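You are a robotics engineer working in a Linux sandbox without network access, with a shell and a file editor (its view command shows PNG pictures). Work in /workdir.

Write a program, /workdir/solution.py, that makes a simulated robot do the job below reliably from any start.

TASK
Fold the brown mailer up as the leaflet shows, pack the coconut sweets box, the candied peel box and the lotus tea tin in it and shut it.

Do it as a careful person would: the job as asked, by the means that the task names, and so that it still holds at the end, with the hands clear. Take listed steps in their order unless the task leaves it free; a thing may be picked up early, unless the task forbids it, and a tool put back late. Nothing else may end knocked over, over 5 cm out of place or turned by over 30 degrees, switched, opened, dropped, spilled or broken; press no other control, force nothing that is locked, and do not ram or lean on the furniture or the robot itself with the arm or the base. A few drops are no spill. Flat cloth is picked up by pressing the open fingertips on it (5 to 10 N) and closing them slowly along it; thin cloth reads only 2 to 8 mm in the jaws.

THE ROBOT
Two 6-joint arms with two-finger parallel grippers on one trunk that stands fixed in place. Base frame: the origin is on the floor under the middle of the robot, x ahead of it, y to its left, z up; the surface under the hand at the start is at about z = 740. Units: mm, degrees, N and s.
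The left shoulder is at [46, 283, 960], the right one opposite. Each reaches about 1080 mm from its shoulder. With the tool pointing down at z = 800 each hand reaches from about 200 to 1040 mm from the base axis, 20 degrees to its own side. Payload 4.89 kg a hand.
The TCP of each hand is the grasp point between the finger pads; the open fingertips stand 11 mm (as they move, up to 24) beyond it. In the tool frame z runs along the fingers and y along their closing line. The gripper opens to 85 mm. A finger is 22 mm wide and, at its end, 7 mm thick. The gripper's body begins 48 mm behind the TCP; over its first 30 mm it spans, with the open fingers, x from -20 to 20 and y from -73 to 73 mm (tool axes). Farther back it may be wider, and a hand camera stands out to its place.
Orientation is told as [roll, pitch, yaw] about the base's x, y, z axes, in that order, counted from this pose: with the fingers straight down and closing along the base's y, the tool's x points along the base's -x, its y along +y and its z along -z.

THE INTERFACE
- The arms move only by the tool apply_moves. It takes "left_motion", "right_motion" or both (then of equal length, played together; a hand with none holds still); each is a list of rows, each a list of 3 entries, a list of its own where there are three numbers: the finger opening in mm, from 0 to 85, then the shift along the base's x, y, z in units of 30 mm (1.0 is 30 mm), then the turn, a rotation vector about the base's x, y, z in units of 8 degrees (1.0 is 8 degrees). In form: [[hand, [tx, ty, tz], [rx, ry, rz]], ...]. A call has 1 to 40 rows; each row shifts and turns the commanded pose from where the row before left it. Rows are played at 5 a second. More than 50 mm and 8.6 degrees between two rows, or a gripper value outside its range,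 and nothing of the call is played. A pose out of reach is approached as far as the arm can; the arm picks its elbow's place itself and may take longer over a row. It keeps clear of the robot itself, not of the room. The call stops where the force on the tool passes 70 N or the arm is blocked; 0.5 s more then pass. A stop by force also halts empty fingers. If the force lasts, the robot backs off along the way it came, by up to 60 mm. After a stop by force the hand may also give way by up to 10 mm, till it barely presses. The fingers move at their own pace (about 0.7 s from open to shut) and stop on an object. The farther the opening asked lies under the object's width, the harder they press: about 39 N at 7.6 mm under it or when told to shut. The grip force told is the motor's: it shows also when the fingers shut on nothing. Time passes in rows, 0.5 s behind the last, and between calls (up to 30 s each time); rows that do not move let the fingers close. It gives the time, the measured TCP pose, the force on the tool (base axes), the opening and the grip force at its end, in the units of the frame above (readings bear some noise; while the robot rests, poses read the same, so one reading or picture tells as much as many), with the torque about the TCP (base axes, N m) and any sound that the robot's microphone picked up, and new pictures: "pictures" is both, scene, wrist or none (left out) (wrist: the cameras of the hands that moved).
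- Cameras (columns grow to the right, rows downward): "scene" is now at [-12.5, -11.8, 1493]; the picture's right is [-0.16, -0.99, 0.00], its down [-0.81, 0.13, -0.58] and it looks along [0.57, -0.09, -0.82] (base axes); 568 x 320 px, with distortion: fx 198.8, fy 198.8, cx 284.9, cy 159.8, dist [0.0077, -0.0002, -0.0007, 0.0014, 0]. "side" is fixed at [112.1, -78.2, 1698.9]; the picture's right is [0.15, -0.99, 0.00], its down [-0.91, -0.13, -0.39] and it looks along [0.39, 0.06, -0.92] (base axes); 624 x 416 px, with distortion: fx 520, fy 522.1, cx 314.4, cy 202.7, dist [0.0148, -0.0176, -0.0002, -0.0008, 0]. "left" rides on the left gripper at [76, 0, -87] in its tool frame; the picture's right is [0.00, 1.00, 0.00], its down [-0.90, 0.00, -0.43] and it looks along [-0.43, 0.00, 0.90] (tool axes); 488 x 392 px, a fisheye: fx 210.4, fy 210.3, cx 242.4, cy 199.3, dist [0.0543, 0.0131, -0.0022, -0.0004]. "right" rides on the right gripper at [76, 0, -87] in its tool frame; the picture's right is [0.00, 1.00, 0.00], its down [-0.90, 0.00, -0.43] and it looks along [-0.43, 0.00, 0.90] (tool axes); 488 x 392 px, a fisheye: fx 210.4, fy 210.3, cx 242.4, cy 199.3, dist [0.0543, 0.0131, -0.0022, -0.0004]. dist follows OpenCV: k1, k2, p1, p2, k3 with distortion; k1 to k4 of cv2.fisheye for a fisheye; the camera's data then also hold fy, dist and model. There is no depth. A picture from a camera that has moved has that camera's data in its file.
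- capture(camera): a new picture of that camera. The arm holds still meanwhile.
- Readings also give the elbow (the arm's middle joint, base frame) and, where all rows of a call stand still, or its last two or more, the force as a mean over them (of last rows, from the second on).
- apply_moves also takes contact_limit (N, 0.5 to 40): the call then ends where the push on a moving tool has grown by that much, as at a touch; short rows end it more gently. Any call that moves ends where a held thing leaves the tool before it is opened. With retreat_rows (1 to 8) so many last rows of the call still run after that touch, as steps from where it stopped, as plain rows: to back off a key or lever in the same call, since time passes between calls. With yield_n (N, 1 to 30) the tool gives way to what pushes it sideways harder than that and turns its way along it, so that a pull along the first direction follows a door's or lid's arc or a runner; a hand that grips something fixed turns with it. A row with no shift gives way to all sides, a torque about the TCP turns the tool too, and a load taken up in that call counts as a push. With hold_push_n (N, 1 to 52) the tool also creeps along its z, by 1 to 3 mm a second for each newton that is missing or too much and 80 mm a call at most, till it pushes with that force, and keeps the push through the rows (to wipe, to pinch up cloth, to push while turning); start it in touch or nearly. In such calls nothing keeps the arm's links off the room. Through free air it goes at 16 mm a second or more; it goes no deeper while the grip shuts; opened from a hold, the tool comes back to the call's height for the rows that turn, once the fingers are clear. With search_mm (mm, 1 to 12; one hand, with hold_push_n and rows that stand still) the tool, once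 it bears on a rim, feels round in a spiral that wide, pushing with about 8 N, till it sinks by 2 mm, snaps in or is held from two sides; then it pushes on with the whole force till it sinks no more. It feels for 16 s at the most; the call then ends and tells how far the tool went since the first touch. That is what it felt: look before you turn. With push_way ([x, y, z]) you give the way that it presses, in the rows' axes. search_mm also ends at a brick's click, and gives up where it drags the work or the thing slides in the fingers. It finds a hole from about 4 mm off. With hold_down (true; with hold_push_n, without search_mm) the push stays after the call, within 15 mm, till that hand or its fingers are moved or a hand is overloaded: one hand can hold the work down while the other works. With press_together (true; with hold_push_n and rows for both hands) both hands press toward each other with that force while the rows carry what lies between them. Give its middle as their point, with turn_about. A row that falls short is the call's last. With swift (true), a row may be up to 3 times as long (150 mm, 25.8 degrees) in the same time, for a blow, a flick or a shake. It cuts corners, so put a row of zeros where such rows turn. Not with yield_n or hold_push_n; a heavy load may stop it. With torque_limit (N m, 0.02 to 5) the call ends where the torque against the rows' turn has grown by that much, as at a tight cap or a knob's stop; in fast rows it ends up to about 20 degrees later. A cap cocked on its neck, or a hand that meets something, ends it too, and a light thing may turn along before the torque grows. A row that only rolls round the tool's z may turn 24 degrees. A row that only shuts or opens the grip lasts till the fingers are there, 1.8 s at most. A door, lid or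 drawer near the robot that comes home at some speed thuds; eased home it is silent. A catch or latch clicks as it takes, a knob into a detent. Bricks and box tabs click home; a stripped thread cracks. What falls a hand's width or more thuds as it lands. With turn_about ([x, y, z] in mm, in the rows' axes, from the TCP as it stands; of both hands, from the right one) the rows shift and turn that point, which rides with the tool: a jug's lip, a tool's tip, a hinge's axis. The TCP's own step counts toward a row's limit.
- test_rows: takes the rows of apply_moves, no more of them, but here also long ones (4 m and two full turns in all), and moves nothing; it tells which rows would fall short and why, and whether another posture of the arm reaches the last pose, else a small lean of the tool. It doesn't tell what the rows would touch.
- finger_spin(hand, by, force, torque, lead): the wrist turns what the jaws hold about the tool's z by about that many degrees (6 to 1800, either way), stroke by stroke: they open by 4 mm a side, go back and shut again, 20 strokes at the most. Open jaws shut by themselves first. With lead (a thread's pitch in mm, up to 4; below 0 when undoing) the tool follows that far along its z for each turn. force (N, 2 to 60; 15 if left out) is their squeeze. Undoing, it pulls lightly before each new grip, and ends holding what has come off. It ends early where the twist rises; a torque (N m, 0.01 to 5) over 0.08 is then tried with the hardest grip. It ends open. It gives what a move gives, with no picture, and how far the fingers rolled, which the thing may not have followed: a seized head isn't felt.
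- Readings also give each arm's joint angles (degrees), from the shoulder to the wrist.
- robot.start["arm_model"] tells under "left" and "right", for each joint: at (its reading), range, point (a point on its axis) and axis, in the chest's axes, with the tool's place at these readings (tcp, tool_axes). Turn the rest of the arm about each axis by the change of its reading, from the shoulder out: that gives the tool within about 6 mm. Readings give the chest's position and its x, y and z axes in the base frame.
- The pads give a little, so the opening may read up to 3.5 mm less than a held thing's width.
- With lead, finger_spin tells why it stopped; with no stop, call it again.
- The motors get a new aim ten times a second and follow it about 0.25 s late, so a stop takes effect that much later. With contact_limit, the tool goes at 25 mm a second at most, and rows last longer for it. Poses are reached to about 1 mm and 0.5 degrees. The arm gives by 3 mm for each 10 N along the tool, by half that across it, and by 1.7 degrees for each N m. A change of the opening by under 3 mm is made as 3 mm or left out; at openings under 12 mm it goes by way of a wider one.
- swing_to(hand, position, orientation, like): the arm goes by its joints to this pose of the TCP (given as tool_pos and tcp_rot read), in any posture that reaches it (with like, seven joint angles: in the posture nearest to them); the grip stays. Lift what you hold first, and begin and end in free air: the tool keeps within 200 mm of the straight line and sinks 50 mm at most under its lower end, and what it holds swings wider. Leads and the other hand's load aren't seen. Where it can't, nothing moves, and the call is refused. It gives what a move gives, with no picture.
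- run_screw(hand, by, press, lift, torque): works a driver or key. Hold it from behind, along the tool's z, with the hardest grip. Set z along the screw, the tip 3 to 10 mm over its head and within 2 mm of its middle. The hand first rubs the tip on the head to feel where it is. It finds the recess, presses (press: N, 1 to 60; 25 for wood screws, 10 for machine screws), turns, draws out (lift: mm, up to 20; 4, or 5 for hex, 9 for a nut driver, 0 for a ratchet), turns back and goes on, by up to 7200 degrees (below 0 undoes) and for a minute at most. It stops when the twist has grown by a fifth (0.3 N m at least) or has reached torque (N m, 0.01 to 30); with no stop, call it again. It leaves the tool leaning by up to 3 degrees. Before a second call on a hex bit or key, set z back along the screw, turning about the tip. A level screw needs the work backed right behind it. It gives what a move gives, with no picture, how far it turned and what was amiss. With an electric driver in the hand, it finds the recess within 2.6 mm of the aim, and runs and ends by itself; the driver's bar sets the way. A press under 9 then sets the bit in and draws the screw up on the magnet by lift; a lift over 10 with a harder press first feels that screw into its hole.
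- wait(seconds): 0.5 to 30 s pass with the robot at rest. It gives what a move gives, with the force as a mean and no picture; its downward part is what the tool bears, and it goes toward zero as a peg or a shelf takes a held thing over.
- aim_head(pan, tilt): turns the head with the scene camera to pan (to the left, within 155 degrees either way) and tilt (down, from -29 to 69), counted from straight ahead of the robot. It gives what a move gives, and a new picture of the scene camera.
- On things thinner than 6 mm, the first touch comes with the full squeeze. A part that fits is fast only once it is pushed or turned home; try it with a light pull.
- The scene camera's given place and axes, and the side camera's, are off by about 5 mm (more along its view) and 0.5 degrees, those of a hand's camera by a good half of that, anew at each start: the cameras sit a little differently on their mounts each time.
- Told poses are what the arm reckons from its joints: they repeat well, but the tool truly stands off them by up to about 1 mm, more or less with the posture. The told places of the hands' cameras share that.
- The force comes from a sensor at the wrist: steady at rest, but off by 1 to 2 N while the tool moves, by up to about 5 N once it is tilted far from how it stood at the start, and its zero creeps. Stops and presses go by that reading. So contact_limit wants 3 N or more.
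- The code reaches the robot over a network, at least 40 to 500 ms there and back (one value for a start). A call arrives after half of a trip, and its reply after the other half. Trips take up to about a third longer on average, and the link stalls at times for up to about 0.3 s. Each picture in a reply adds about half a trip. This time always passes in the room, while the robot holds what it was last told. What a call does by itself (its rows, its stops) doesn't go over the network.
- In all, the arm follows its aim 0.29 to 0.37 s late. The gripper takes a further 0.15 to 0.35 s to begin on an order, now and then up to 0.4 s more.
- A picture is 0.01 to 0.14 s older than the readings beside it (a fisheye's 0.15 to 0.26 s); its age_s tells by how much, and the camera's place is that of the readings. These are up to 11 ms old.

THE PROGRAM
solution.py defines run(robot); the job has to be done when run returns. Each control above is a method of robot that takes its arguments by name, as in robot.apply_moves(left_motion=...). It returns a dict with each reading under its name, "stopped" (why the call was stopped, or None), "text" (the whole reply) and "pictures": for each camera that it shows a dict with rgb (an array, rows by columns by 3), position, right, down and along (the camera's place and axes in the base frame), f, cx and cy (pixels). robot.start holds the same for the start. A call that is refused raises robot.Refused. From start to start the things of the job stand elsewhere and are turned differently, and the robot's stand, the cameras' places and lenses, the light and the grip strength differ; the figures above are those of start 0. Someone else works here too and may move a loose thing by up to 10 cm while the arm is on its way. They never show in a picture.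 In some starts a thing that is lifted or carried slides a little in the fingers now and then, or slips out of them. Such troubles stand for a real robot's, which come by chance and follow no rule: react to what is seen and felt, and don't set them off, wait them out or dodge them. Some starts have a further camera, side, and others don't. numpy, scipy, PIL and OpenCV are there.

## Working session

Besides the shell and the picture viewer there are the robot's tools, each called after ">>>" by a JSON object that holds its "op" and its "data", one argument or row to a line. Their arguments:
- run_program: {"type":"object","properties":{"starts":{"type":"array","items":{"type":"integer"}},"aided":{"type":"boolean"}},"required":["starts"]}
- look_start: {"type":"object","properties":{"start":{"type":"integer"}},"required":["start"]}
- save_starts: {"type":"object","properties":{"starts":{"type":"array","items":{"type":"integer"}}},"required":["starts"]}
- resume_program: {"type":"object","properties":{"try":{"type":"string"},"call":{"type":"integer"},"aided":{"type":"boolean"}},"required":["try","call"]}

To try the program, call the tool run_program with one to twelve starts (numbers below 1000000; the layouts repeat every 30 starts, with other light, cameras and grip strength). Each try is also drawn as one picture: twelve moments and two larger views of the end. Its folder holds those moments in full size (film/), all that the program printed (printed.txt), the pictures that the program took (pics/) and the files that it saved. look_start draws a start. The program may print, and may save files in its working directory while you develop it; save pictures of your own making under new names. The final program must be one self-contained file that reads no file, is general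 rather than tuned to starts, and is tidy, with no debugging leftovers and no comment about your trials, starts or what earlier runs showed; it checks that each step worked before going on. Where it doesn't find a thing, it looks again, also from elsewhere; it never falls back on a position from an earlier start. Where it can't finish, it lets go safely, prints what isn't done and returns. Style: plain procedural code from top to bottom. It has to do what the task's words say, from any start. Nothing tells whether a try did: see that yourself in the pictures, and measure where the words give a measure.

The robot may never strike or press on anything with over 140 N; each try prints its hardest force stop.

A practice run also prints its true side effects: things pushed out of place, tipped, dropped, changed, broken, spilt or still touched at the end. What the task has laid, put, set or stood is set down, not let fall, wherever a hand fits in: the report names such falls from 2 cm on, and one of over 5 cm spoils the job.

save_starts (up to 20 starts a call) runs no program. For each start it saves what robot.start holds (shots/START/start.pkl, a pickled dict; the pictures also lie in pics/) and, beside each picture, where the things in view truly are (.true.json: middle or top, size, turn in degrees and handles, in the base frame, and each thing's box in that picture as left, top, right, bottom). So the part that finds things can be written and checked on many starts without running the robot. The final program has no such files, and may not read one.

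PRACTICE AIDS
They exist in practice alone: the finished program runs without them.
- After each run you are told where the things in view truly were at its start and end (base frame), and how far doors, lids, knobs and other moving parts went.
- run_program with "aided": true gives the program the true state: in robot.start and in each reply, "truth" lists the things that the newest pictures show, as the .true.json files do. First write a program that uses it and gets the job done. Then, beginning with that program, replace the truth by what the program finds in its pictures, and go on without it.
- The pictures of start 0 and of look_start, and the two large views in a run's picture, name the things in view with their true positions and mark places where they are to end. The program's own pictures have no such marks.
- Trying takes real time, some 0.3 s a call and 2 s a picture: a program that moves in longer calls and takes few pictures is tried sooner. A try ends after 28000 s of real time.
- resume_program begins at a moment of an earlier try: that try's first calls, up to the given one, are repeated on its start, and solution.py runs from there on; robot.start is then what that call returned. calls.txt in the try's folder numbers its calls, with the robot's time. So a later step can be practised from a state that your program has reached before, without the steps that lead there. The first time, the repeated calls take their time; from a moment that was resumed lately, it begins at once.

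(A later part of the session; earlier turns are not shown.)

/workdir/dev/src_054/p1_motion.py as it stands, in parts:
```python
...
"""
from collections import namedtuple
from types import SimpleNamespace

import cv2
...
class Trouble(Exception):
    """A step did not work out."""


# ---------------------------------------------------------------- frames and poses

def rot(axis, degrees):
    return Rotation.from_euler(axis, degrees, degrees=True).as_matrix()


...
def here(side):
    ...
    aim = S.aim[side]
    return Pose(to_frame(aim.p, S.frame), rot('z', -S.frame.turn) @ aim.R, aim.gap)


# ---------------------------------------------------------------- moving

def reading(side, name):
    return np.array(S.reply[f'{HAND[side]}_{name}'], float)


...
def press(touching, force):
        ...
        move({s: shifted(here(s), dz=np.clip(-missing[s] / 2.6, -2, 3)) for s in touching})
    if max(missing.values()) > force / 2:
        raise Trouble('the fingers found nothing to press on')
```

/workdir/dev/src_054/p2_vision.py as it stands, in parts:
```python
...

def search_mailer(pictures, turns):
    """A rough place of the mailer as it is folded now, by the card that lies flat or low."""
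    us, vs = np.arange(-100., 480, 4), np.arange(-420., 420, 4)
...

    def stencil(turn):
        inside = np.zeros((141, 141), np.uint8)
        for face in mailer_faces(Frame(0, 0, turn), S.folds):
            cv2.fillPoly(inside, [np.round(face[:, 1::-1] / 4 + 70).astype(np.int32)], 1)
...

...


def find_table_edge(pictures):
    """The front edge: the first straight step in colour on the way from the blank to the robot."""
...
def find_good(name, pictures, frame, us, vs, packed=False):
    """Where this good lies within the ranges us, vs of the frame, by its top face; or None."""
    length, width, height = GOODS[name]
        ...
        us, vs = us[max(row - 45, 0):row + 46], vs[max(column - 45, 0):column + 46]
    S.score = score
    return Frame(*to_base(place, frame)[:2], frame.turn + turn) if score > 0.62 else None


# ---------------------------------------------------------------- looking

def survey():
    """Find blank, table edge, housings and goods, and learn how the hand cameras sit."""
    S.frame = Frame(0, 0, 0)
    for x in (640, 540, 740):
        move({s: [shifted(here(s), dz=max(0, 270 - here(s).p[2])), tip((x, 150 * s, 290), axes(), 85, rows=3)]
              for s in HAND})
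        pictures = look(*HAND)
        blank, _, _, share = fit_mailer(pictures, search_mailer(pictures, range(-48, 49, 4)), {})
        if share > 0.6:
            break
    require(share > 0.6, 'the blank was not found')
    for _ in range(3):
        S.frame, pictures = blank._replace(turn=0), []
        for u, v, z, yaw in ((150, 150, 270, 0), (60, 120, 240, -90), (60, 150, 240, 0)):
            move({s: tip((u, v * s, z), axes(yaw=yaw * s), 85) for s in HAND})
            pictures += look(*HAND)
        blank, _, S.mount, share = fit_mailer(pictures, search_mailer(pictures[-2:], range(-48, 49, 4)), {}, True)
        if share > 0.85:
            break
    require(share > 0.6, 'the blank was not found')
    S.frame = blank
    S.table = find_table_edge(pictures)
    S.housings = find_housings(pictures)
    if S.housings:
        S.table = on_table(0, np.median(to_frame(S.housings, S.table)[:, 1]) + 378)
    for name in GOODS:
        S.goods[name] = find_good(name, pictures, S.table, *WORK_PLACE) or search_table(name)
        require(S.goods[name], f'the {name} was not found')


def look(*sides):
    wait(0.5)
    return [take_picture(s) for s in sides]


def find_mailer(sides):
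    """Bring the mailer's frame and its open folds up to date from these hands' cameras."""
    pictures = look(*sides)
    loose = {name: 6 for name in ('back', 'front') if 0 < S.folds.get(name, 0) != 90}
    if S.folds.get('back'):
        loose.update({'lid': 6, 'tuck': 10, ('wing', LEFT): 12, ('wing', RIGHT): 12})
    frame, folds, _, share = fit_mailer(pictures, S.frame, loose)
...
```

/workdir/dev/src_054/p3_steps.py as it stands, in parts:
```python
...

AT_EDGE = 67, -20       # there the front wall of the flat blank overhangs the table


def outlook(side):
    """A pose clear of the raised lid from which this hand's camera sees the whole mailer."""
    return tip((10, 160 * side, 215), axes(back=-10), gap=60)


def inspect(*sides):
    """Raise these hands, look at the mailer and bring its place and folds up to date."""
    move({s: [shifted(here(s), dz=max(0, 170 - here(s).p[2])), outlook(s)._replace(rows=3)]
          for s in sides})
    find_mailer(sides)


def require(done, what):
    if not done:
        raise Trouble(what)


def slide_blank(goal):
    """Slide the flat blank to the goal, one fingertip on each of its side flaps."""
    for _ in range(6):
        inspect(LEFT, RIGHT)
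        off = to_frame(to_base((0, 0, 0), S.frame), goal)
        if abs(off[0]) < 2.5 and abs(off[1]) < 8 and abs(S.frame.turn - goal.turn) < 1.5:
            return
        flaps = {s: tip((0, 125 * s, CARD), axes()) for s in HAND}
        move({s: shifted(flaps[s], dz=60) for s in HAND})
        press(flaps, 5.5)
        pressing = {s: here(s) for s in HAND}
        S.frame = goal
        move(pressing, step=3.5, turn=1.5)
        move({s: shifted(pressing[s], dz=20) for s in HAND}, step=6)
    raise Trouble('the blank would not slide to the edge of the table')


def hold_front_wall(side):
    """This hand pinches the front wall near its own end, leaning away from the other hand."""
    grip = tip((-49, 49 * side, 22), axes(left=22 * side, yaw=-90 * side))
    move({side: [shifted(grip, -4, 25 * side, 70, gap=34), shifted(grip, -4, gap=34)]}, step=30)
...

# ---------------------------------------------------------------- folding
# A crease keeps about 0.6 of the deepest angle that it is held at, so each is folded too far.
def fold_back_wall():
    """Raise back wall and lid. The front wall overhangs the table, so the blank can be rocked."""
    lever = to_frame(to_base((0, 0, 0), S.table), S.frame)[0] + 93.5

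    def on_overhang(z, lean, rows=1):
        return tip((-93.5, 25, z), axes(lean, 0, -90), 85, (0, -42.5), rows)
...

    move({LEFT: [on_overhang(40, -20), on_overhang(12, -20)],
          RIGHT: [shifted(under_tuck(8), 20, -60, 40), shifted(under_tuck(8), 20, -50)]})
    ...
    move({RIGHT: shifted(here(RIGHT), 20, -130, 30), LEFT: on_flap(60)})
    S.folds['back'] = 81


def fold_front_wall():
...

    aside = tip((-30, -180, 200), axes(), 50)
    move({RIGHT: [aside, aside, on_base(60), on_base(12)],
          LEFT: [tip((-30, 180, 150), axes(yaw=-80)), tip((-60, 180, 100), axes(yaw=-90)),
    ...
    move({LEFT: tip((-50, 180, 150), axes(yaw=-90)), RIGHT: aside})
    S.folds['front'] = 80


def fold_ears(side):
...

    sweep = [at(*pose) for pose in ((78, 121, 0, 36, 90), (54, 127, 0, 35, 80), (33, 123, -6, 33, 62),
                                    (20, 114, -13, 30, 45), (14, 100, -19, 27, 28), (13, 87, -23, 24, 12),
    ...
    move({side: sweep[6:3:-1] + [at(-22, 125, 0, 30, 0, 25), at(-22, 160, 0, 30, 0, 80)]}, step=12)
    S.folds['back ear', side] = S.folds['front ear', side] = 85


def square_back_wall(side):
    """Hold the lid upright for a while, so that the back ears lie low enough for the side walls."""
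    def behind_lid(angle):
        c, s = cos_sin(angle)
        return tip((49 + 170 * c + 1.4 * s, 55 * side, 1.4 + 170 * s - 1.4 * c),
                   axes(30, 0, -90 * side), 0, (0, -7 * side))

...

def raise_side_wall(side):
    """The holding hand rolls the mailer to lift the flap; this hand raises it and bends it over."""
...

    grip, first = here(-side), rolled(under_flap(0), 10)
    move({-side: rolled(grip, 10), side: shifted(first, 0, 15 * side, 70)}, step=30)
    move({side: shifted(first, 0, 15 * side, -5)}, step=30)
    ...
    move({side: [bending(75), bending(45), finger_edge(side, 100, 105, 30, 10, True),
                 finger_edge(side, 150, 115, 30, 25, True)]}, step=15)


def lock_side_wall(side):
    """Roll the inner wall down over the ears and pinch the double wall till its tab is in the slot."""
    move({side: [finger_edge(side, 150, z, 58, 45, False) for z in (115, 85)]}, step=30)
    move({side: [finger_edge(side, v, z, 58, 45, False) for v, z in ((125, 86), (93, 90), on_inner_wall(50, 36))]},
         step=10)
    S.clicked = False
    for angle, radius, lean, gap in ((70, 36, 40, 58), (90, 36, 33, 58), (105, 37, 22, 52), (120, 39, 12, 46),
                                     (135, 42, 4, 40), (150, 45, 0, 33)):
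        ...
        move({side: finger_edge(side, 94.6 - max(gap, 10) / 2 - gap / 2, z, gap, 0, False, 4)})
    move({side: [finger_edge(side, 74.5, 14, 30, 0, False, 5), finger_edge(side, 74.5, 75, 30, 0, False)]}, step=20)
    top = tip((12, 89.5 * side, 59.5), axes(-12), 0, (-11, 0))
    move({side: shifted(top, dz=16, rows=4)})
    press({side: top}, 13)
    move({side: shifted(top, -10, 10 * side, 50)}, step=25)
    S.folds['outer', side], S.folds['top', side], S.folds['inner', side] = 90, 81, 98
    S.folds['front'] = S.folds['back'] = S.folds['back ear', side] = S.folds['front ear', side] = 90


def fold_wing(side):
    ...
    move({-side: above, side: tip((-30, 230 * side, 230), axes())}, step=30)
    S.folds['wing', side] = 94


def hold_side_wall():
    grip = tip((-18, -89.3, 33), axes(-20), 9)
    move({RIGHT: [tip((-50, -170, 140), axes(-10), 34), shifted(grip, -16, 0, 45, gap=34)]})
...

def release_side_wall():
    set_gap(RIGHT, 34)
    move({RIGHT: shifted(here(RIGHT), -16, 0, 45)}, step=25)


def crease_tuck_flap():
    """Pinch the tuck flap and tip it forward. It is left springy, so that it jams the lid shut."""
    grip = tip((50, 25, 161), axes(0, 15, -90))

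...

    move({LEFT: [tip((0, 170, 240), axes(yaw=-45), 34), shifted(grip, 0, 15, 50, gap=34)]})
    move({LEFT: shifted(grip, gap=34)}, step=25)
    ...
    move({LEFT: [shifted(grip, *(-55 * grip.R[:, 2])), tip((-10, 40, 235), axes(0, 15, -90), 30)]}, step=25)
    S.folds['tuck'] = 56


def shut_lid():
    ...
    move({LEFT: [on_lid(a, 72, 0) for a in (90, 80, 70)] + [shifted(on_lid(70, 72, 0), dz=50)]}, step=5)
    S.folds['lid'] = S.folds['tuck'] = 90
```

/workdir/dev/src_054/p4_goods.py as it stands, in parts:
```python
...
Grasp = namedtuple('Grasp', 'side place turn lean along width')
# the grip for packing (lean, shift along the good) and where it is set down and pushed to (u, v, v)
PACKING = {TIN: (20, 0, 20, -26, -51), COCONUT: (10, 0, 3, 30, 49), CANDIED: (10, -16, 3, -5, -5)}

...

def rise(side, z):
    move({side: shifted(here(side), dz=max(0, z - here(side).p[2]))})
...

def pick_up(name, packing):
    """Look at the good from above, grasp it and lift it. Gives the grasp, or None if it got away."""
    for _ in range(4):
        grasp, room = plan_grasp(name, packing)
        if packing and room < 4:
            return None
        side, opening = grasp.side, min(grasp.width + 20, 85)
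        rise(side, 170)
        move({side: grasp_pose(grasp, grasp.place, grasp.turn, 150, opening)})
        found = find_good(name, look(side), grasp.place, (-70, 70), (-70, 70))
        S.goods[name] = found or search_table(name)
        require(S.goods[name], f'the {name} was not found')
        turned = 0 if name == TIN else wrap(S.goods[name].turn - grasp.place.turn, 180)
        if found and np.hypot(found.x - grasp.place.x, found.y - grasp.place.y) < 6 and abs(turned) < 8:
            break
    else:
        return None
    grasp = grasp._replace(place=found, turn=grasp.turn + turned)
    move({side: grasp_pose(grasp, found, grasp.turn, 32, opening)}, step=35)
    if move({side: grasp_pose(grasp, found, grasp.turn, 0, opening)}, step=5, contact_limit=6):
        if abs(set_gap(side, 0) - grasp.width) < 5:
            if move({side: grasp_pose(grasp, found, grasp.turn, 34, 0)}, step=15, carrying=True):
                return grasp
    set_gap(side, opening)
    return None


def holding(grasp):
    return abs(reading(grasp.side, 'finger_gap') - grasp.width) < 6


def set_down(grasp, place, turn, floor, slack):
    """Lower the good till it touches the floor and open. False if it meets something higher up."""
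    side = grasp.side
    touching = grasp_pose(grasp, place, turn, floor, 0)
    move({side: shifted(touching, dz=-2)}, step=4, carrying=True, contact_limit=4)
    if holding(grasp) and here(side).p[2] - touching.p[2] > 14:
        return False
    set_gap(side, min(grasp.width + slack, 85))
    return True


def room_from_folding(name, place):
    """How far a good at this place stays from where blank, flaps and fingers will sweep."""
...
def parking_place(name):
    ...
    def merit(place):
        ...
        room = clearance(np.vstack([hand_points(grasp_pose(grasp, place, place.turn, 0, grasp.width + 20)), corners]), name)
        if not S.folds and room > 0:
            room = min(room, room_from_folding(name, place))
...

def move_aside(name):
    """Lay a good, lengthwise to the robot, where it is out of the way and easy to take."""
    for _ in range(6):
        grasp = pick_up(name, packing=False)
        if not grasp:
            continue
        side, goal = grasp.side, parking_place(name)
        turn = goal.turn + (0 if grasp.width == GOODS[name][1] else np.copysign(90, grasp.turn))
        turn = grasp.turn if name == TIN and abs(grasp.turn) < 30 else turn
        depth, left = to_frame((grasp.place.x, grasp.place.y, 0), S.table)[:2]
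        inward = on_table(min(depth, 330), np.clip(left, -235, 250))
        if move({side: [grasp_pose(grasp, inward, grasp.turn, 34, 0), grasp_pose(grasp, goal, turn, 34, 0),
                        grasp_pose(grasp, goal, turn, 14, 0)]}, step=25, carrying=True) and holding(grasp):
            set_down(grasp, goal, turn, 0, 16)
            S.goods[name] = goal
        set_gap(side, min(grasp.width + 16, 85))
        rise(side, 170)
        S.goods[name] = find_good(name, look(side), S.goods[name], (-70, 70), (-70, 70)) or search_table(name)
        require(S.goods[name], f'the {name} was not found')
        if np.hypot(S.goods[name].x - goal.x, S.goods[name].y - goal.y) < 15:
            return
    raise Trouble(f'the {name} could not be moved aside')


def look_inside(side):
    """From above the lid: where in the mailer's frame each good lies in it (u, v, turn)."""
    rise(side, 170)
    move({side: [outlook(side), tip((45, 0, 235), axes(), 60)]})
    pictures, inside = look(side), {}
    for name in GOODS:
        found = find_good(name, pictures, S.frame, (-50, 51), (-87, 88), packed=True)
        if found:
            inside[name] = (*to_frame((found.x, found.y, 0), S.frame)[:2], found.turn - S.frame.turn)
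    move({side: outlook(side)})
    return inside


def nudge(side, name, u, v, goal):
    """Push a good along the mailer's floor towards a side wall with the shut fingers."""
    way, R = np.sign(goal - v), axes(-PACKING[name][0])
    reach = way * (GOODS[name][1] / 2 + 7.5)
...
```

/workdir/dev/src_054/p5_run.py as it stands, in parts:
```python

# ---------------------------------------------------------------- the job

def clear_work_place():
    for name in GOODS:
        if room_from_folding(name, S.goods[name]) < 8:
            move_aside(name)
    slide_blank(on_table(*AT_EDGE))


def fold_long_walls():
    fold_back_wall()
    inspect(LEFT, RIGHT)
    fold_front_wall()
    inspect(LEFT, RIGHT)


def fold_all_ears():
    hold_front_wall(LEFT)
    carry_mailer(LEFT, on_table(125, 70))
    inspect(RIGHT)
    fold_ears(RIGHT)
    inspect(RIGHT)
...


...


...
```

```bash
cd /workdir && python3 - <<'E'
p='/workdir/src/p2_vision.py'; s=open(p).read()
def rep(a,b):
    global s
    assert s.count(a)==1,(s.count(a),a)
    s=s.replace(a,b)
rep('''def outline_share(pictures, frame, folds, mounts):
    """The share of the model's visible outline that lies on an edge in the pictures."""
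''','''def outline_match(pictures, frame, folds, mounts):
    """How many points of the model's outline lie on an edge in the pictures, and how many show."""
''')
rep('''    return on_edge / max(100, visible)
''','''    return on_edge, visible
''')
rep('''    return Fit(*unpack(values), outline_share(pictures, *unpack(values)))
''','''    on_edge, visible = outline_match(pictures, *unpack(values))
    return Fit(*unpack(values), on_edge / max(100, visible))
''')
rep('''def search_mailer(pictures, turns):
    """A rough place of the mailer as it is folded now, by the card that lies flat or low."""''','''def search_mailer(pictures, folds, turns):
    """A rough place of the mailer with these folds, by the card that lies flat or low."""''')
rep("mailer_faces(Frame(0, 0, turn), S.folds)","mailer_faces(Frame(0, 0, turn), folds)")
rep('''def find_table_edge(pictures):''','''def find_blank(pictures, calibrate=False):
    return fit_mailer(pictures, search_mailer(pictures[-2:], {}, range(-48, 49, 4)), {}, {}, calibrate)


def find_mailer(pictures, states):
    """The mailer's fit, and that one of these states of its folds which the pictures bear out best."""
    def fit_with(frame, state):
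        folds = {**S.folds, **state}
        loose = {name: 6 for name in ('back', 'front') if 10 < folds.get(name, 0) < 90}
        if folds.get('back', 0) > 10:
            loose.update({'lid': 6, 'tuck': 10, ('wing', LEFT): 12, ('wing', RIGHT): 12})
        return fit_mailer(pictures, frame, folds, loose)

    def settle(fit):
        def evidence(state):
            on_edge, visible = outline_match(pictures, fit.frame, {**fit.folds, **state}, S.mount)
            return 2 * on_edge - visible
        state = max(states, key=evidence)
        return fit_with(fit.frame, state), state

    found = [settle(fit_with(S.frame, {}))]
    if found[0][0].share < 0.7:
        turns = S.frame.turn - S.table.turn + np.arange(-40, 41, 4)
        found += [settle(fit_with(search_mailer(pictures, {**S.folds, **state}, turns), state))
                  for state in (states[0], states[-1])]
    return max(found, key=lambda result: result[0].share)


def find_table_edge(pictures):''')
rep('''    """Where this good lies within the ranges us, vs of the frame, by its top face; or None."""''',
    '''    """Where this good's top face shows best within the ranges us, vs of the frame, and how well."""''')
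rep('''    S.score = score
    return Frame(*to_base(place, frame)[:2], frame.turn + turn) if score > 0.62 else None
''','''    return Frame(*to_base(place, frame)[:2], frame.turn + turn), score
''')
s=s[:s.index('# ---------------------------------------------------------------- looking')]
s+='''# ---------------------------------------------------------------- looking

# where a hand looks at the mailer from (u, v, z, lean back), clear of the raised lid
FROM_THE_FRONT, FROM_THE_SIDE, FROM_HIGH_UP = (10, 160, 215, -10), (90, 195, 215, 0), (40, 130, 310, 0)


def look(*sides):
    wait(0.5)
    return [take_picture(s) for s in sides]


def raised(side, z):
    return shifted(here(side), dz=max(0, z - here(side).p[2]))


def outlook(side, view=FROM_THE_FRONT):
    u, v, z, back = view
    return tip((u, v * side, z), axes(back), gap=60, rows=3)


def inspect(states=({},), view=FROM_THE_FRONT):
    """The free hands look at the mailer. Notes its place and which state it is in; gives its folds."""
    sides = [s for s in HAND if s != S.holder]
    for view in (view, FROM_HIGH_UP, FROM_THE_SIDE, FROM_THE_FRONT):
        move({s: [raised(s, 170), outlook(s, view)] for s in sides})
        fit, state = find_mailer(look(*sides), states)
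        if fit.share > 0.62:
            S.frame = fit.frame
            S.folds.update(state)
            return fit.folds
    raise Trouble('the mailer was not recognised')


def locate(name, pictures=()):
    """Find a good on the table; where these pictures leave a doubt, look from other sides too."""
    best, views = (None, 0), [(290, 200), (170, 230), (400, 150), (90, 120)]
    while best[1] < 0.8 and views:
        if not pictures:
            depth, left = views.pop(0)
            move({s: [raised(s, 250), tip(to_frame(to_base((depth, left * s, 260), S.table), S.frame), axes(), 85)]
                  for s in HAND})
            pictures = look(*HAND)
        place, score = find_good(name, pictures, S.table, *WORK_PLACE)
        if score > best[1] and (np.abs(to_frame((place.x, place.y, 0), S.frame)[:2]) > (50, 93)).any():
            best = place, score
        pictures = ()
    require(best[1] > 0.62, f'the {name} was not found')
    S.goods[name] = best[0]


def survey():
    """Find blank, table edge, housings and goods, and learn how the hand cameras sit."""
    for x in (640, 540, 740):
        move({s: [raised(s, 270), tip((x, 150 * s, 290), axes(), 85, rows=3)] for s in HAND})
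        blank = find_blank(look(*HAND))
        if blank.share > 0.6:
            break
    require(blank.share > 0.6, 'the blank was not found')
    for _ in range(3):
        S.frame, pictures = blank.frame._replace(turn=0), []
        for u, v, z, yaw in ((150, 150, 270, 0), (60, 120, 240, -90), (60, 150, 240, 0)):
            move({s: tip((u, v * s, z), axes(yaw=yaw * s), 85) for s in HAND})
            pictures += look(*HAND)
        blank = find_blank(pictures, calibrate=True)
        if blank.share > 0.85:
            break
    require(blank.share > 0.6, 'the blank was not found')
    S.frame, S.mount = blank.frame, blank.mounts
    S.table = find_table_edge(pictures)
    S.housings = find_housings(pictures)
    if S.housings:
        S.table = on_table(0, np.median(to_frame(S.housings, S.table)[:, 1]) + 378)
    for name in GOODS:
        locate(name, pictures)
'''
open(p,'w').write(s)

p='/workdir/src/p1_motion.py'; s=open(p).read()
rep('''    """A step did not work out."""

''','''    """A step did not work out."""


def require(done, what):
    if not done:
        raise Trouble(what)

''')
rep('''    if max(missing.values()) > force / 2:
        raise Trouble('the fingers found nothing to press on')
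''','''    require(max(missing.values()) < force / 2, 'the fingers found nothing to press on')


def let_go():
    """Set down a good that is held, open the fingers that pinch card and draw both hands back."""
    for side in HAND:
        S.aim[side] = measured_pose(side, S.aim[side].gap)
        gap = float(reading(side, 'finger_gap'))
        if gap > here(side).gap + 15:
            above_table = here(side).p[2] - finger_reach(gap)
            move({side: shifted(here(side), dz=-above_table)}, step=5, carrying=True, contact_limit=6)
        if gap > here(side).gap + 1.5:
            set_gap(side, min(gap + 12, 85))
    move({s: shifted(here(s), *(-60 * here(s).R[:, 2])) for s in HAND}, step=12)
    move({s: raised(s, 230) for s in HAND}, step=25)
    S.holder = None
''')
rep('''def reading(side, name):''','''def reading(side, name):''')
rep('''    return Pose(to_frame(aim.p, S.frame), rot('z', -S.frame.turn) @ aim.R, aim.gap)
''','''    return Pose(to_frame(aim.p, S.frame), rot('z', -S.frame.turn) @ aim.R, aim.gap)


def raised(side, z):
    return shifted(here(side), dz=max(0, z - here(side).p[2]))
''')
open(p,'w').write(s)
p='/workdir/src/p2_vision.py'; s=open(p).read()
rep('''def raised(side, z):
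    return shifted(here(side), dz=max(0, z - here(side).p[2]))


''','')
open(p,'w').write(s)

p='/workdir/src/p3_steps.py'; s=open(p).read()
a=s.index('AT_EDGE = 67'); b=s.index('# ---------------------------------------------------------------- folding')
s=s[:a]+'''AT_EDGE = 67, -20       # there the front wall of the flat blank overhangs the table


def stands_at(goal, front, back, aside, turn):
    """Whether the mailer is at the goal within these margins."""
    off = to_frame(to_base((0, 0, 0), S.frame), goal)
    return -front < off[0] < back and abs(off[1]) < aside and abs(S.frame.turn - goal.turn) < turn


def slide_to_edge(front, aside, turn):
    """Slide the blank to the table's edge (within these margins), a fingertip on each side flap."""
    goal = on_table(*AT_EDGE)
    for _ in range(6):
        if stands_at(goal, front, 2.5, aside, turn):
            return
        flaps = {s: tip((0, 125 * s, CARD), axes(-10), 0, (11, 0)) for s in HAND}
        move({s: shifted(flaps[s], dz=60) for s in HAND})
        press(flaps, 5.5)
        pressing = {s: here(s) for s in HAND}
        S.frame = goal
        move(pressing, step=3.5, turn=1.5)
        move({s: shifted(pressing[s], dz=20) for s in HAND}, step=6)
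        inspect()
    raise Trouble('the blank would not slide to the edge of the table')


def hold_front_wall(side):
    """This hand pinches the front wall near its own end, leaning away from the other hand."""
    grip = tip((-49, 49 * side, 22), axes(left=22 * side, yaw=-90 * side))
    move({side: [shifted(grip, -4, 25 * side, 70, gap=34), shifted(grip, -4, gap=34)]}, step=30)
    move({side: [shifted(grip, -2), shifted(grip, rows=2)]})
    require(1.5 < reading(side, 'finger_gap') < 7, 'the front wall is not in the jaws')
    S.holder = side


def release_front_wall():
    grip = here(S.holder)
    move({S.holder: [shifted(grip, gap=34), shifted(grip, -4, gap=34),
                     shifted(grip, -4, 25 * S.holder, 70, gap=34)]}, step=30)
    S.holder = None


def hold_at(side, goal):
    """This hand takes the mailer by its front wall, slides it to the goal and keeps hold of it."""
    if S.holder == side and stands_at(goal, 10, 10, 10, 5):
        return
    if S.holder == -side:
        release_front_wall()
        inspect()
    if S.holder != side:
        hold_front_wall(side)
    grip = here(side)
    S.frame = goal
    move({side: shifted(grip, dz=0.5)}, step=15)
    move({side: grip})
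    inspect()


def hold_for_work_on(side):
    """The other hand holds the mailer where the flap of this side has room."""
    hold_at(-side, on_table(125, 25 - 45 * side))


def packing_place():
    return on_table(max(125, 510 - S.table.x), 5)


def place_for_packing():
    hold_at(LEFT, packing_place())
    release_front_wall()


def stands_for_packing():
    inspect()
    return stands_at(packing_place(), 20, 20, 20, 10)


'''+s[b:]
rep('''    """Raise back wall and lid. The front wall overhangs the table, so the blank can be rocked."""
    lever = to_frame(to_base((0, 0, 0), S.table), S.frame)[0] + 93.5

''','''    """Raise back wall and lid. The front wall overhangs the table, so the blank can be rocked."""
''')
rep('''    move({LEFT: [on_overhang(40, -20), on_overhang(12, -20)],''','''    slide_to_edge(front=2.5, aside=8, turn=1.5)
    lever = to_frame(to_base((0, 0, 0), S.table), S.frame)[0] + 93.5
    move({LEFT: [on_overhang(40, -20), on_overhang(12, -20)],''')
rep('''    S.folds['back'] = 81

''','''    S.folds['back'] = 82


def back_wall_stands():
    return inspect([{'back': angle} for angle in range(2, 87, 4)])['back'] > 76

''')
rep('''    aside = tip((-30, -180, 200), axes(), 50)
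''','''    slide_to_edge(front=9, aside=15, turn=4)
    aside = tip((-30, -180, 200), axes(), 50)
''')
rep('''    S.folds['front'] = 80

''','''    S.folds['front'] = 82


def front_wall_stands():
    return inspect([{'front': angle} for angle in range(2, 87, 4)])['front'] > 72

''')
rep('''    sweep = [at(*pose) for pose in ((78, 121''','''    hold_for_work_on(side)
    sweep = [at(*pose) for pose in ((78, 121''')
rep('''    S.folds['back ear', side] = S.folds['front ear', side] = 85

''','''    S.folds['back ear', side] = S.folds['front ear', side] = 85


def ears_are_in(side):
    back, front = ('back ear', side), ('front ear', side)
    folds = inspect([{back: a, front: b} for a in (85, 40, 0) for b in (85, 40, 0)], FROM_THE_SIDE)
    return folds[back] == folds[front] == 85

''')
rep('''def raise_side_wall(side):''','''def side_wall(side, outer, top, inner):
    return {('outer', side): outer, ('top', side): top, ('inner', side): inner}


def raise_side_wall(side):''')
rep('''    grip, first = here(-side), rolled(under_flap(0), 10)
''','''    hold_for_work_on(side)
    S.clicked = False
    grip, first = here(-side), rolled(under_flap(0), 10)
''')
rep('''                 finger_edge(side, 150, 115, 30, 25, True)]}, step=15)

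''','''                 finger_edge(side, 150, 115, 30, 25, True)]}, step=15)
    S.folds.update(side_wall(side, 50, 40, 8))


def side_wall_is_raised(side):
    states = [side_wall(side, outer, top, 8) for outer in range(0, 71, 5) for top in range(0, 61, 10)]
    folds = inspect(states)
    return folds['outer', side] >= 35 and folds['top', side] >= 20

''')
rep('''    move({side: [finger_edge(side, 150, z, 58, 45, False) for z in (115, 85)]}, step=30)''','''    hold_for_work_on(side)
    if S.folds['back'] < 90:
        square_back_wall(side)
    move({side: [finger_edge(side, 150, z, 58, 45, False) for z in (115, 85)]}, step=30)''')
rep('''    S.clicked = False
    for angle, radius''','''    for angle, radius''')
rep('''    move({side: [finger_edge(side, 74.5, 14, 30, 0, False, 5), finger_edge(side, 74.5, 75, 30, 0, False)]}, step=20)
''','''    require(7 < reading(side, 'finger_gap') < 13, 'the double wall is not in the jaws')
    move({side: [finger_edge(side, 74.5, 14, 30, 0, False, 5), finger_edge(side, 74.5, 75, 30, 0, False)]}, step=20)
''')
rep("press({side: top}, 13)","press({side: top}, 16)")
rep('''    S.folds['outer', side], S.folds['top', side], S.folds['inner', side] = 90, 81, 98
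    S.folds['front'] = S.folds['back'] = S.folds['back ear', side] = S.folds['front ear', side] = 90

''','''    S.folds.update(locked_wall(side))


def locked_wall(side):
    return {**side_wall(side, 90, 90, 90), 'front': 90, 'back': 90, ('back ear', side): 90, ('front ear', side): 90}


def side_wall_is_locked(side):
    """The tab has clicked into its slot, and the wall has not sprung open."""
    walls = {} if S.folds.get(('outer', -side)) == 90 else {'front': 82, 'back': 82}
    sprung = [{**side_wall(side, outer, top, inner), **walls}
              for outer in (45, 55, 65) for top in (35, 50, 65) for inner in (10, 35, 60)]
    return inspect([locked_wall(side), *sprung])['outer', side] == 90 and S.clicked

''')
rep('''    S.folds['wing', side] = 94

''','''    S.folds['wing', side] = 95


def wing_is_folded(side):
    return inspect([{('wing', side): angle} for angle in range(0, 111, 5)])['wing', side] > 87

''')
rep('''    move({LEFT: [tip((0, 170, 240), axes(yaw=-45), 34), shifted(grip, 0, 15, 50, gap=34)]})''','''    hold_side_wall()
    move({LEFT: [tip((0, 170, 240), axes(yaw=-45), 34), shifted(grip, 0, 15, 50, gap=34)]})''')
rep('''    S.folds['tuck'] = 56

''','''    release_side_wall()
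    S.folds['tuck'] = 56


def tuck_flap_is_creased():
    return inspect([{'tuck': angle} for angle in range(0, 81, 4)])['tuck'] > 44

''')
rep('''    S.folds['lid'] = S.folds['tuck'] = 90
''','''    S.folds['lid'] = S.folds['tuck'] = 90


def lid_is_shut():
    ajar = [{'lid': angle, 'tuck': tuck} for angle in range(0, 81, 4) for tuck in (60, 85)]
    return inspect([{'lid': 90, 'tuck': 90}, *ajar])['lid'] > 84
''')
open(p,'w').write(s)

p='/workdir/src/p4_goods.py'; s=open(p).read()
rep("    if S.folds.get('back'):\n","    if S.folds.get('back', 0) > 10:\n")
a=s.index('def rise(side, z):'); b=s.index('def room_from_folding')
s=s[:a]+'''def pick_up(name, packing):
    """Look at the good from above, grasp it and lift it a little. Gives the grasp."""
    for _ in range(4):
        grasp, room = plan_grasp(name, packing)
        require(room > 4 or not packing, f'the hand has no room at the {name}')
        side, opening = grasp.side, min(grasp.width + 20, 85)
        move({side: [raised(side, 170), grasp_pose(grasp, grasp.place, grasp.turn, 150, opening)]})
        place, score = find_good(name, look(side), grasp.place, (-70, 70), (-70, 70))
        require(score > 0.62, f'the {name} is no longer there')
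        S.goods[name] = place
        turned = 0 if name == TIN else wrap(place.turn - grasp.place.turn, 180)
        if np.hypot(place.x - grasp.place.x, place.y - grasp.place.y) < 6 and abs(turned) < 8:
            break
    grasp = grasp._replace(place=place, turn=grasp.turn + turned)
    move({side: grasp_pose(grasp, place, grasp.turn, 32, opening)}, step=35)
    require(move({side: grasp_pose(grasp, place, grasp.turn, 0, opening)}, step=5, contact_limit=6),
            f'the fingers came down on the {name}')
    if abs(set_gap(side, 0) - grasp.width) > 5:
        set_gap(side, opening)
        raise Trouble(f'the {name} is not in the jaws')
    carry(grasp, [grasp_pose(grasp, place, grasp.turn, 34, 0)], step=15)
    return grasp


def holding(grasp):
    return abs(reading(grasp.side, 'finger_gap') - grasp.width) < 6


def carry(grasp, way, step):
    require(move({grasp.side: way}, step=step, carrying=True) and holding(grasp), 'it slipped out of the fingers')


def lower(grasp, on_floor):
    """Lower the good till it bears on something. False if that is well above the floor."""
    for _ in range(3):
        move({grasp.side: shifted(on_floor, dz=-2)}, step=4, carrying=True, contact_limit=4)
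        height = here(grasp.side).p[2] - on_floor.p[2]
        if height < 3 or not holding(grasp):
            return True
    return height < 14


'''+s[b:]
rep("        if not S.folds and room > 0:","        if S.folds.get('back', 0) < 10 and room > 0:")
a=s.index('def move_aside(name):')
s=s[:a]+'''def move_aside(name):
    """Lay a good, lengthwise to the robot, where it is out of the way and easy to take."""
    grasp, goal = pick_up(name, packing=False), parking_place(name)
    turn = goal.turn + (0 if grasp.width == GOODS[name][1] else np.copysign(90, grasp.turn))
    turn = grasp.turn if name == TIN and abs(grasp.turn) < 30 else turn
    depth, left = to_frame((grasp.place.x, grasp.place.y, 0), S.table)[:2]
    inward = on_table(min(depth, 330), np.clip(left, -235, 250))
    carry(grasp, [grasp_pose(grasp, inward, grasp.turn, 34, 0), grasp_pose(grasp, goal, turn, 34, 0),
                  grasp_pose(grasp, goal, turn, 14, 0)], step=25)
    require(lower(grasp, grasp_pose(grasp, goal, turn, 0, 0)), 'the place aside is not free')
    set_gap(grasp.side, min(grasp.width + 16, 85))
    move({grasp.side: raised(grasp.side, 170)})
    S.goods[name] = goal


def clear_work_place():
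    for name in GOODS:
        if room_from_folding(name, S.goods[name]) < 8:
            move_aside(name)


def work_place_is_clear():
    pictures = look_over_table(290, 200)
    for name in GOODS:
        locate(name, pictures)
    inspect()
    return all(room_from_folding(name, place) > 4 for name, place in S.goods.items())


def nudge(side, name, u, v, goal):
    """Push a good along the mailer's floor towards a side wall with the shut fingers."""
    way, R = np.sign(goal - v), axes(-PACKING[name][0])
    reach = way * (GOODS[name][1] / 2 + 7.5)
    start = v - reach - 8 * way
    move({side: [tip((u - 10, start, 85), R), tip((u, start, 62), R, rows=3), tip((u, start, 34), R)]}, step=20)
    if move({side: tip((u, start, 15), R)}, step=5, contact_limit=5):
        move({side: [tip((u, goal - reach, 15), R), tip((u, goal - reach - 6 * way, 15), R)]}, step=6)
    move({side: [shifted(here(side), dz=50), tip((u - 20, start, 95), R)]}, step=25)
    move({side: tip((-30, 150 * side, 110), axes(-10), 60)})


def pack(name):
    """Take a good from the table and lay it in its place in the mailer."""
    if name in S.packed:
        u, v = S.packed[name]
        return nudge(S.tin_side, name, u, v, PACKING[name][4] * S.tin_side)
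    if plan_grasp(name, packing=True)[1] < 5:
        move_aside(name)
    grasp = pick_up(name, packing=True)
    if name == TIN:
        S.tin_side = grasp.side
    side, u, (v, final_v) = grasp.side, PACKING[name][2], np.multiply(PACKING[name][3:], S.tin_side)

    def at(u, v, z, turn=S.frame.turn, gap=0):
        return grasp_pose(grasp, Frame(*to_base((u, v, 0), S.frame)[:2], 0), turn, z, gap)

    lies = to_frame((grasp.place.x, grasp.place.y, 0), S.frame)
    way = [at(min(lies[0], 200), 240 * side, 40, grasp.turn), at(-20, 240 * side, 40), at(-15, 160 * side, 40),
           at(-15, 130 * side, 72), at(u - 14, v, 72), at(u, v, 61), at(u, v, 30)]
    carry(grasp, way, step=22)
    if not lower(grasp, at(u, v, CARD)):
        carry(grasp, way[::-1] + [grasp_pose(grasp, grasp.place, grasp.turn, 34, 0)], step=22)
        raise Trouble('its place in the mailer is not free')
    set_gap(side, grasp.width + 7)
    move({side: [at(u, v, 56, gap=grasp.width + 7), at(u - 12, v, 82, gap=grasp.width + 7)]}, step=25)
    if final_v != v:
        return nudge(side, name, u, v, final_v)
    move({side: tip((-30, 150 * side, 110), axes(-10), 60)})


def is_packed(name):
    """Whether the good lies in the mailer and leaves room for the next; else it is found again."""
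    inspect()
    for side in HAND:
        move({side: tip((45, 0, 235), axes(), 60)})
        place, score = find_good(name, look(side), S.frame, (-50, 51), (-87, 88), packed=True)
        move({side: outlook(side)})
        if score > 0.62:
            u, v = S.packed[name] = to_frame((place.x, place.y, 0), S.frame)[:2]
            if name == TIN:
                S.tin_side = LEFT if v > 0 else RIGHT
            return name == CANDIED or v / (PACKING[name][4] * S.tin_side) > 0.85
    S.packed.pop(name, None)
    locate(name)
    return False
'''
rep('''# the grip for packing (lean, shift along the good) and where it is set down and pushed to (u, v, v)
PACKING = {TIN: (20, 0, 20, -26, -51), COCONUT: (10, 0, 3, 30, 49), CANDIED: (10, -16, 3, -5, -5)}''',
'''# the grip for packing (lean, shift along the good) and where the good is set down and pushed to
# (u, v, v), with v counted towards the tin's side
PACKING = {TIN: (20, 0, 20, 26, 51), COCONUT: (10, 0, 3, -30, -49), CANDIED: (10, -16, 3, 5, 5)}''')
open(p,'w').write(s)

p='/workdir/src/p2_vision.py'; s=open(p).read()
rep('''def locate(name, pictures=()):''','''def look_over_table(depth, left):
    move({s: [raised(s, 250), tip(to_frame(to_base((depth, left * s, 260), S.table), S.frame), axes(), 85)]
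          for s in HAND})
    return look(*HAND)


def locate(name, pictures=()):''')
rep('''        if not pictures:
            depth, left = views.pop(0)
            move({s: [raised(s, 250), tip(to_frame(to_base((depth, left * s, 260), S.table), S.frame), axes(), 85)]
                  for s in HAND})
            pictures = look(*HAND)
        place, score = find_good(name, pictures, S.table, *WORK_PLACE)
''','''        place, score = find_good(name, pictures or look_over_table(*views.pop(0)), S.table, *WORK_PLACE)
''')
open(p,'w').write(s)

open('/workdir/src/p5_run.py','w').write('''

# ---------------------------------------------------------------- the job

# what is to be done, the action, the check that it has worked, and their argument
STEPS = [('clear the work place', clear_work_place, work_place_is_clear),
         ('fold up the back wall', fold_back_wall, back_wall_stands),
         ('fold up the front wall', fold_front_wall, front_wall_stands),
         ('fold in the right ears', fold_ears, ears_are_in, RIGHT),
         ('fold in the left ears', fold_ears, ears_are_in, LEFT),
         ('raise the left side wall', raise_side_wall, side_wall_is_raised, LEFT),
         ('lock the left side wall', lock_side_wall, side_wall_is_locked, LEFT),
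         ('raise the right side wall', raise_side_wall, side_wall_is_raised, RIGHT),
         ('lock the right side wall', lock_side_wall, side_wall_is_locked, RIGHT),
         ('place the mailer for packing', place_for_packing, stands_for_packing),
         (f'pack the {TIN}', pack, is_packed, TIN),
         (f'pack the {COCONUT}', pack, is_packed, COCONUT),
         (f'pack the {CANDIED}', pack, is_packed, CANDIED),
         ('fold the left wing', fold_wing, wing_is_folded, LEFT),
         ('fold the right wing', fold_wing, wing_is_folded, RIGHT),
         ('crease the tuck flap', crease_tuck_flap, tuck_flap_is_creased),
         ('shut the lid', shut_lid, lid_is_shut)]


def carry_out(what, action, has_worked, *arguments):
    """Do a step and check it; where it has not worked, do it again."""
    for _ in range(7):
        try:
            action(*arguments)
        except Trouble as trouble:
            print(f'While trying to {what}: {trouble}.')
            let_go()
        if has_worked(*arguments):
            return
    raise Trouble(f'could not {what}')


def begin(robot):
    S.robot, S.reply = robot, robot.start
    S.aim = {s: measured_pose(s, min(85.0, float(reading(s, 'finger_gap')))) for s in HAND}
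    S.mount = {s: np.zeros(6) for s in HAND}
    S.table, S.frame = Frame(370, 0, 0), Frame(0, 0, 0)      # until they are seen
    S.folds, S.goods, S.packed, S.housings = {}, {}, {}, []
    S.holder, S.tin_side, S.clicked = None, None, False


def run(robot):
    begin(robot)
    to_do = list(STEPS)
    try:
        survey()
        while to_do:
            carry_out(*to_do[0])
            to_do.pop(0)
        print('The mailer is folded, packed and shut.')
    except (Trouble, robot.Refused) as trouble:
        print(f'Giving up: {trouble}. Not done: {", ".join(step[0] for step in to_do)}.')
        with suppress(Trouble, robot.Refused):
            let_go()
''')
p='/workdir/src/p1_motion.py'; s=open(p).read()
rep("from collections import namedtuple\n","from collections import namedtuple\nfrom contextlib import suppress\n")
open(p,'w').write(s)
E
cat dev/dry2.py
```

```text
"""dry run of src/* with stubbed vision. usage: dry2.py edge yc [v]"""
import sys,numpy as np
sys.path.insert(0,'/workdir/dev'); import model as M; from dry import Fake
G={}
for f in ('p1_motion','p2_vision','p3_steps','p4_goods','p5_run'): exec(compile(open(f'/workdir/src/{f}.py').read(),f,'exec'),G)
S=G['S']; Frame=G['Frame']
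edge,yc=float(sys.argv[1]),float(sys.argv[2]); verbose=len(sys.argv)>3
import inspect as I
def where(): return '>'.join(f'{f.function}:{f.lineno}' for f in I.stack()[::-1] if f.filename[:2] in('p3','p4','p5') or f.function=='survey')[-70:]
KEY={'front':'FW','back':'BW','lid':'L','tuck':'TF','front ear':'FE','back ear':'BE','wing':'LW','outer':'OW','top':'WT','inner':'IW'}
low=[]
class F2(Fake):
    def apply_moves(s,**k):
        import io,contextlib
        rows={h:k[h+'_motion'] for h in s.p if k.get(h+'_motion')}
        p={h:s.p[h].copy() for h in rows}; R={h:s.R[h].copy() for h in rows}; out={}
        ang={(KEY[n] if isinstance(n,str) else 'RL'[n[1]>0]+KEY[n[0]]):a for n,a in S.folds.items()}; T=M.pose_panels(ang)
        for h in rows:
            for i,(g,t,r) in enumerate(rows[h]):
                p[h]=p[h]+30*np.array(t); R[h]=M.Rot.from_rotvec(8*np.array(r),degrees=True).as_matrix()@R[h]
                parts=M.world((p[h],R[h],g)); X=np.vstack(list(parts.values()))[::4]
                Y=G['to_frame'](X,S.table)
                if 'p4' not in [f.filename[:2] for f in I.stack(0)] and not S.packed: low.append(Y[Y[:,2]<32][::5,:2])
                if verbose and (np.linalg.norm(t)*30>21 or np.linalg.norm(r)*8>7):
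                    Y=G['to_frame'](X,S.frame)
                    if np.abs(Y).max(1).min()<260:
                        for n in M.PAN:
                            d=M.pdist(Y,n,T).min()
                            if d<5 and d<out.get(h[0]+'/'+n,(9,))[0]: out[h[0]+'/'+n]=(d,i+1)
                if S.folds.get('back') and not any(f.function in('shut_lid','crease_tuck_flap') for f in I.stack(0)):
                    for kk,XX in parts.items():
                        if kk[:3] in('pad','fol'): continue
                        Y=G['to_frame'](XX[::3],S.frame)
                        if np.abs(Y).max(1).min()>220: continue
                        for bw in ((78,86) if S.folds['back']<90 else (89,)):
                            TT=M.pose_panels({**ang,'BW':bw})
                            for n in('L','TF','LLW','RLW'):
                                d=M.pdist(Y,n,TT).min(); key=f'{h[0]}.{kk.strip("+-")}/{n}'
                                if d<8 and d<out.get(key,(9,))[0]: out[key]=(d,i+1)
        b=io.StringIO()
        with contextlib.redirect_stdout(b): r=Fake.apply_moves(s,**k)
        msg=b.getvalue().split('):')[-1].strip()+' '+' '.join(f'{k}={d:.0f}@{i}' for k,(d,i) in out.items())
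        if msg.strip(): print(where(),f'[{len(next(iter(rows.values())))}]',msg)
        for h in s.p: r[h+'_contact_force']=[0,0,0]
        return r
r=F2(0); G['begin'](r)
tab=Frame(edge,yc,0)
for i,X in enumerate((91,196,301)): r.obst[f'H{i}']=(np.array([edge+X,yc-378,740.]),np.array([edge+X,yc-378,850.]),30)
for i,Y in enumerate(range(-200,201,50)): r.obst[f'leaf{i}']=(np.array([edge+385,yc+Y,740.]),np.array([edge+585,yc+Y,1005.]),3)
r.obst['glass']=(np.array([edge+95,yc+495,740.]),np.array([edge+95,yc+495,820.]),28); r.obst['pot']=(np.array([edge-10,yc+480,740.]),np.array([edge-10,yc+480,810.]),35)
def fm(sides): pass
G['find_mailer']=fm; G['require']=lambda *a:None; G['look']=lambda *a:[]; G['holding']=lambda g:True
G['press']=lambda t,f:G['move'](t)
G['find_good']=lambda name,*a,**k:S.goods[name]
_sg=G['set_gap']
def sg(side,gap):
    _sg(side,gap); f=I.stack(0)[1]
    return f.frame.f_locals['grasp'].width if f.function=='pick_up' else 3
G['set_gap']=sg
def survey():
    S.table=tab; S.frame=Frame(edge+125,yc,0)
    for u, v, z, yaw in ((150, 150, 270, 0), (60, 120, 240, -90), (60, 150, 240, 0)):
        G['move']({s: G['tip']((u, v * s, z), G['axes'](yaw=yaw * s), 85) for s in (1,-1)})
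    S.frame=Frame(edge+125,yc,15); S.housings=[np.array([edge+X,yc-378,874]) for X in (91,196,301)]
    S.goods={G['TIN']:Frame(edge+130,yc-273,0),G['COCONUT']:Frame(edge+139,yc+266,29),G['CANDIED']:Frame(edge+208,yc-287,49)}
G['STAGES'][0]=survey
for st in G['STAGES']: st()
print('t',r.t,'calls',r.n,{k[:4]:np.round(G['to_frame']((v.x,v.y,0),tab)[:2]).tolist() for k,v in S.goods.items()})
L=np.vstack(low)
print('low sweep',' '.join(f"{x}:{L[(L[:,0]>=x)&(L[:,0]<x+25),1].min():.0f}..{L[(L[:,0]>=x)&(L[:,0]<x+25),1].max():.0f}" for x in range(0,400,25) if ((L[:,0]>=x)&(L[:,0]<x+25)).any()))
```

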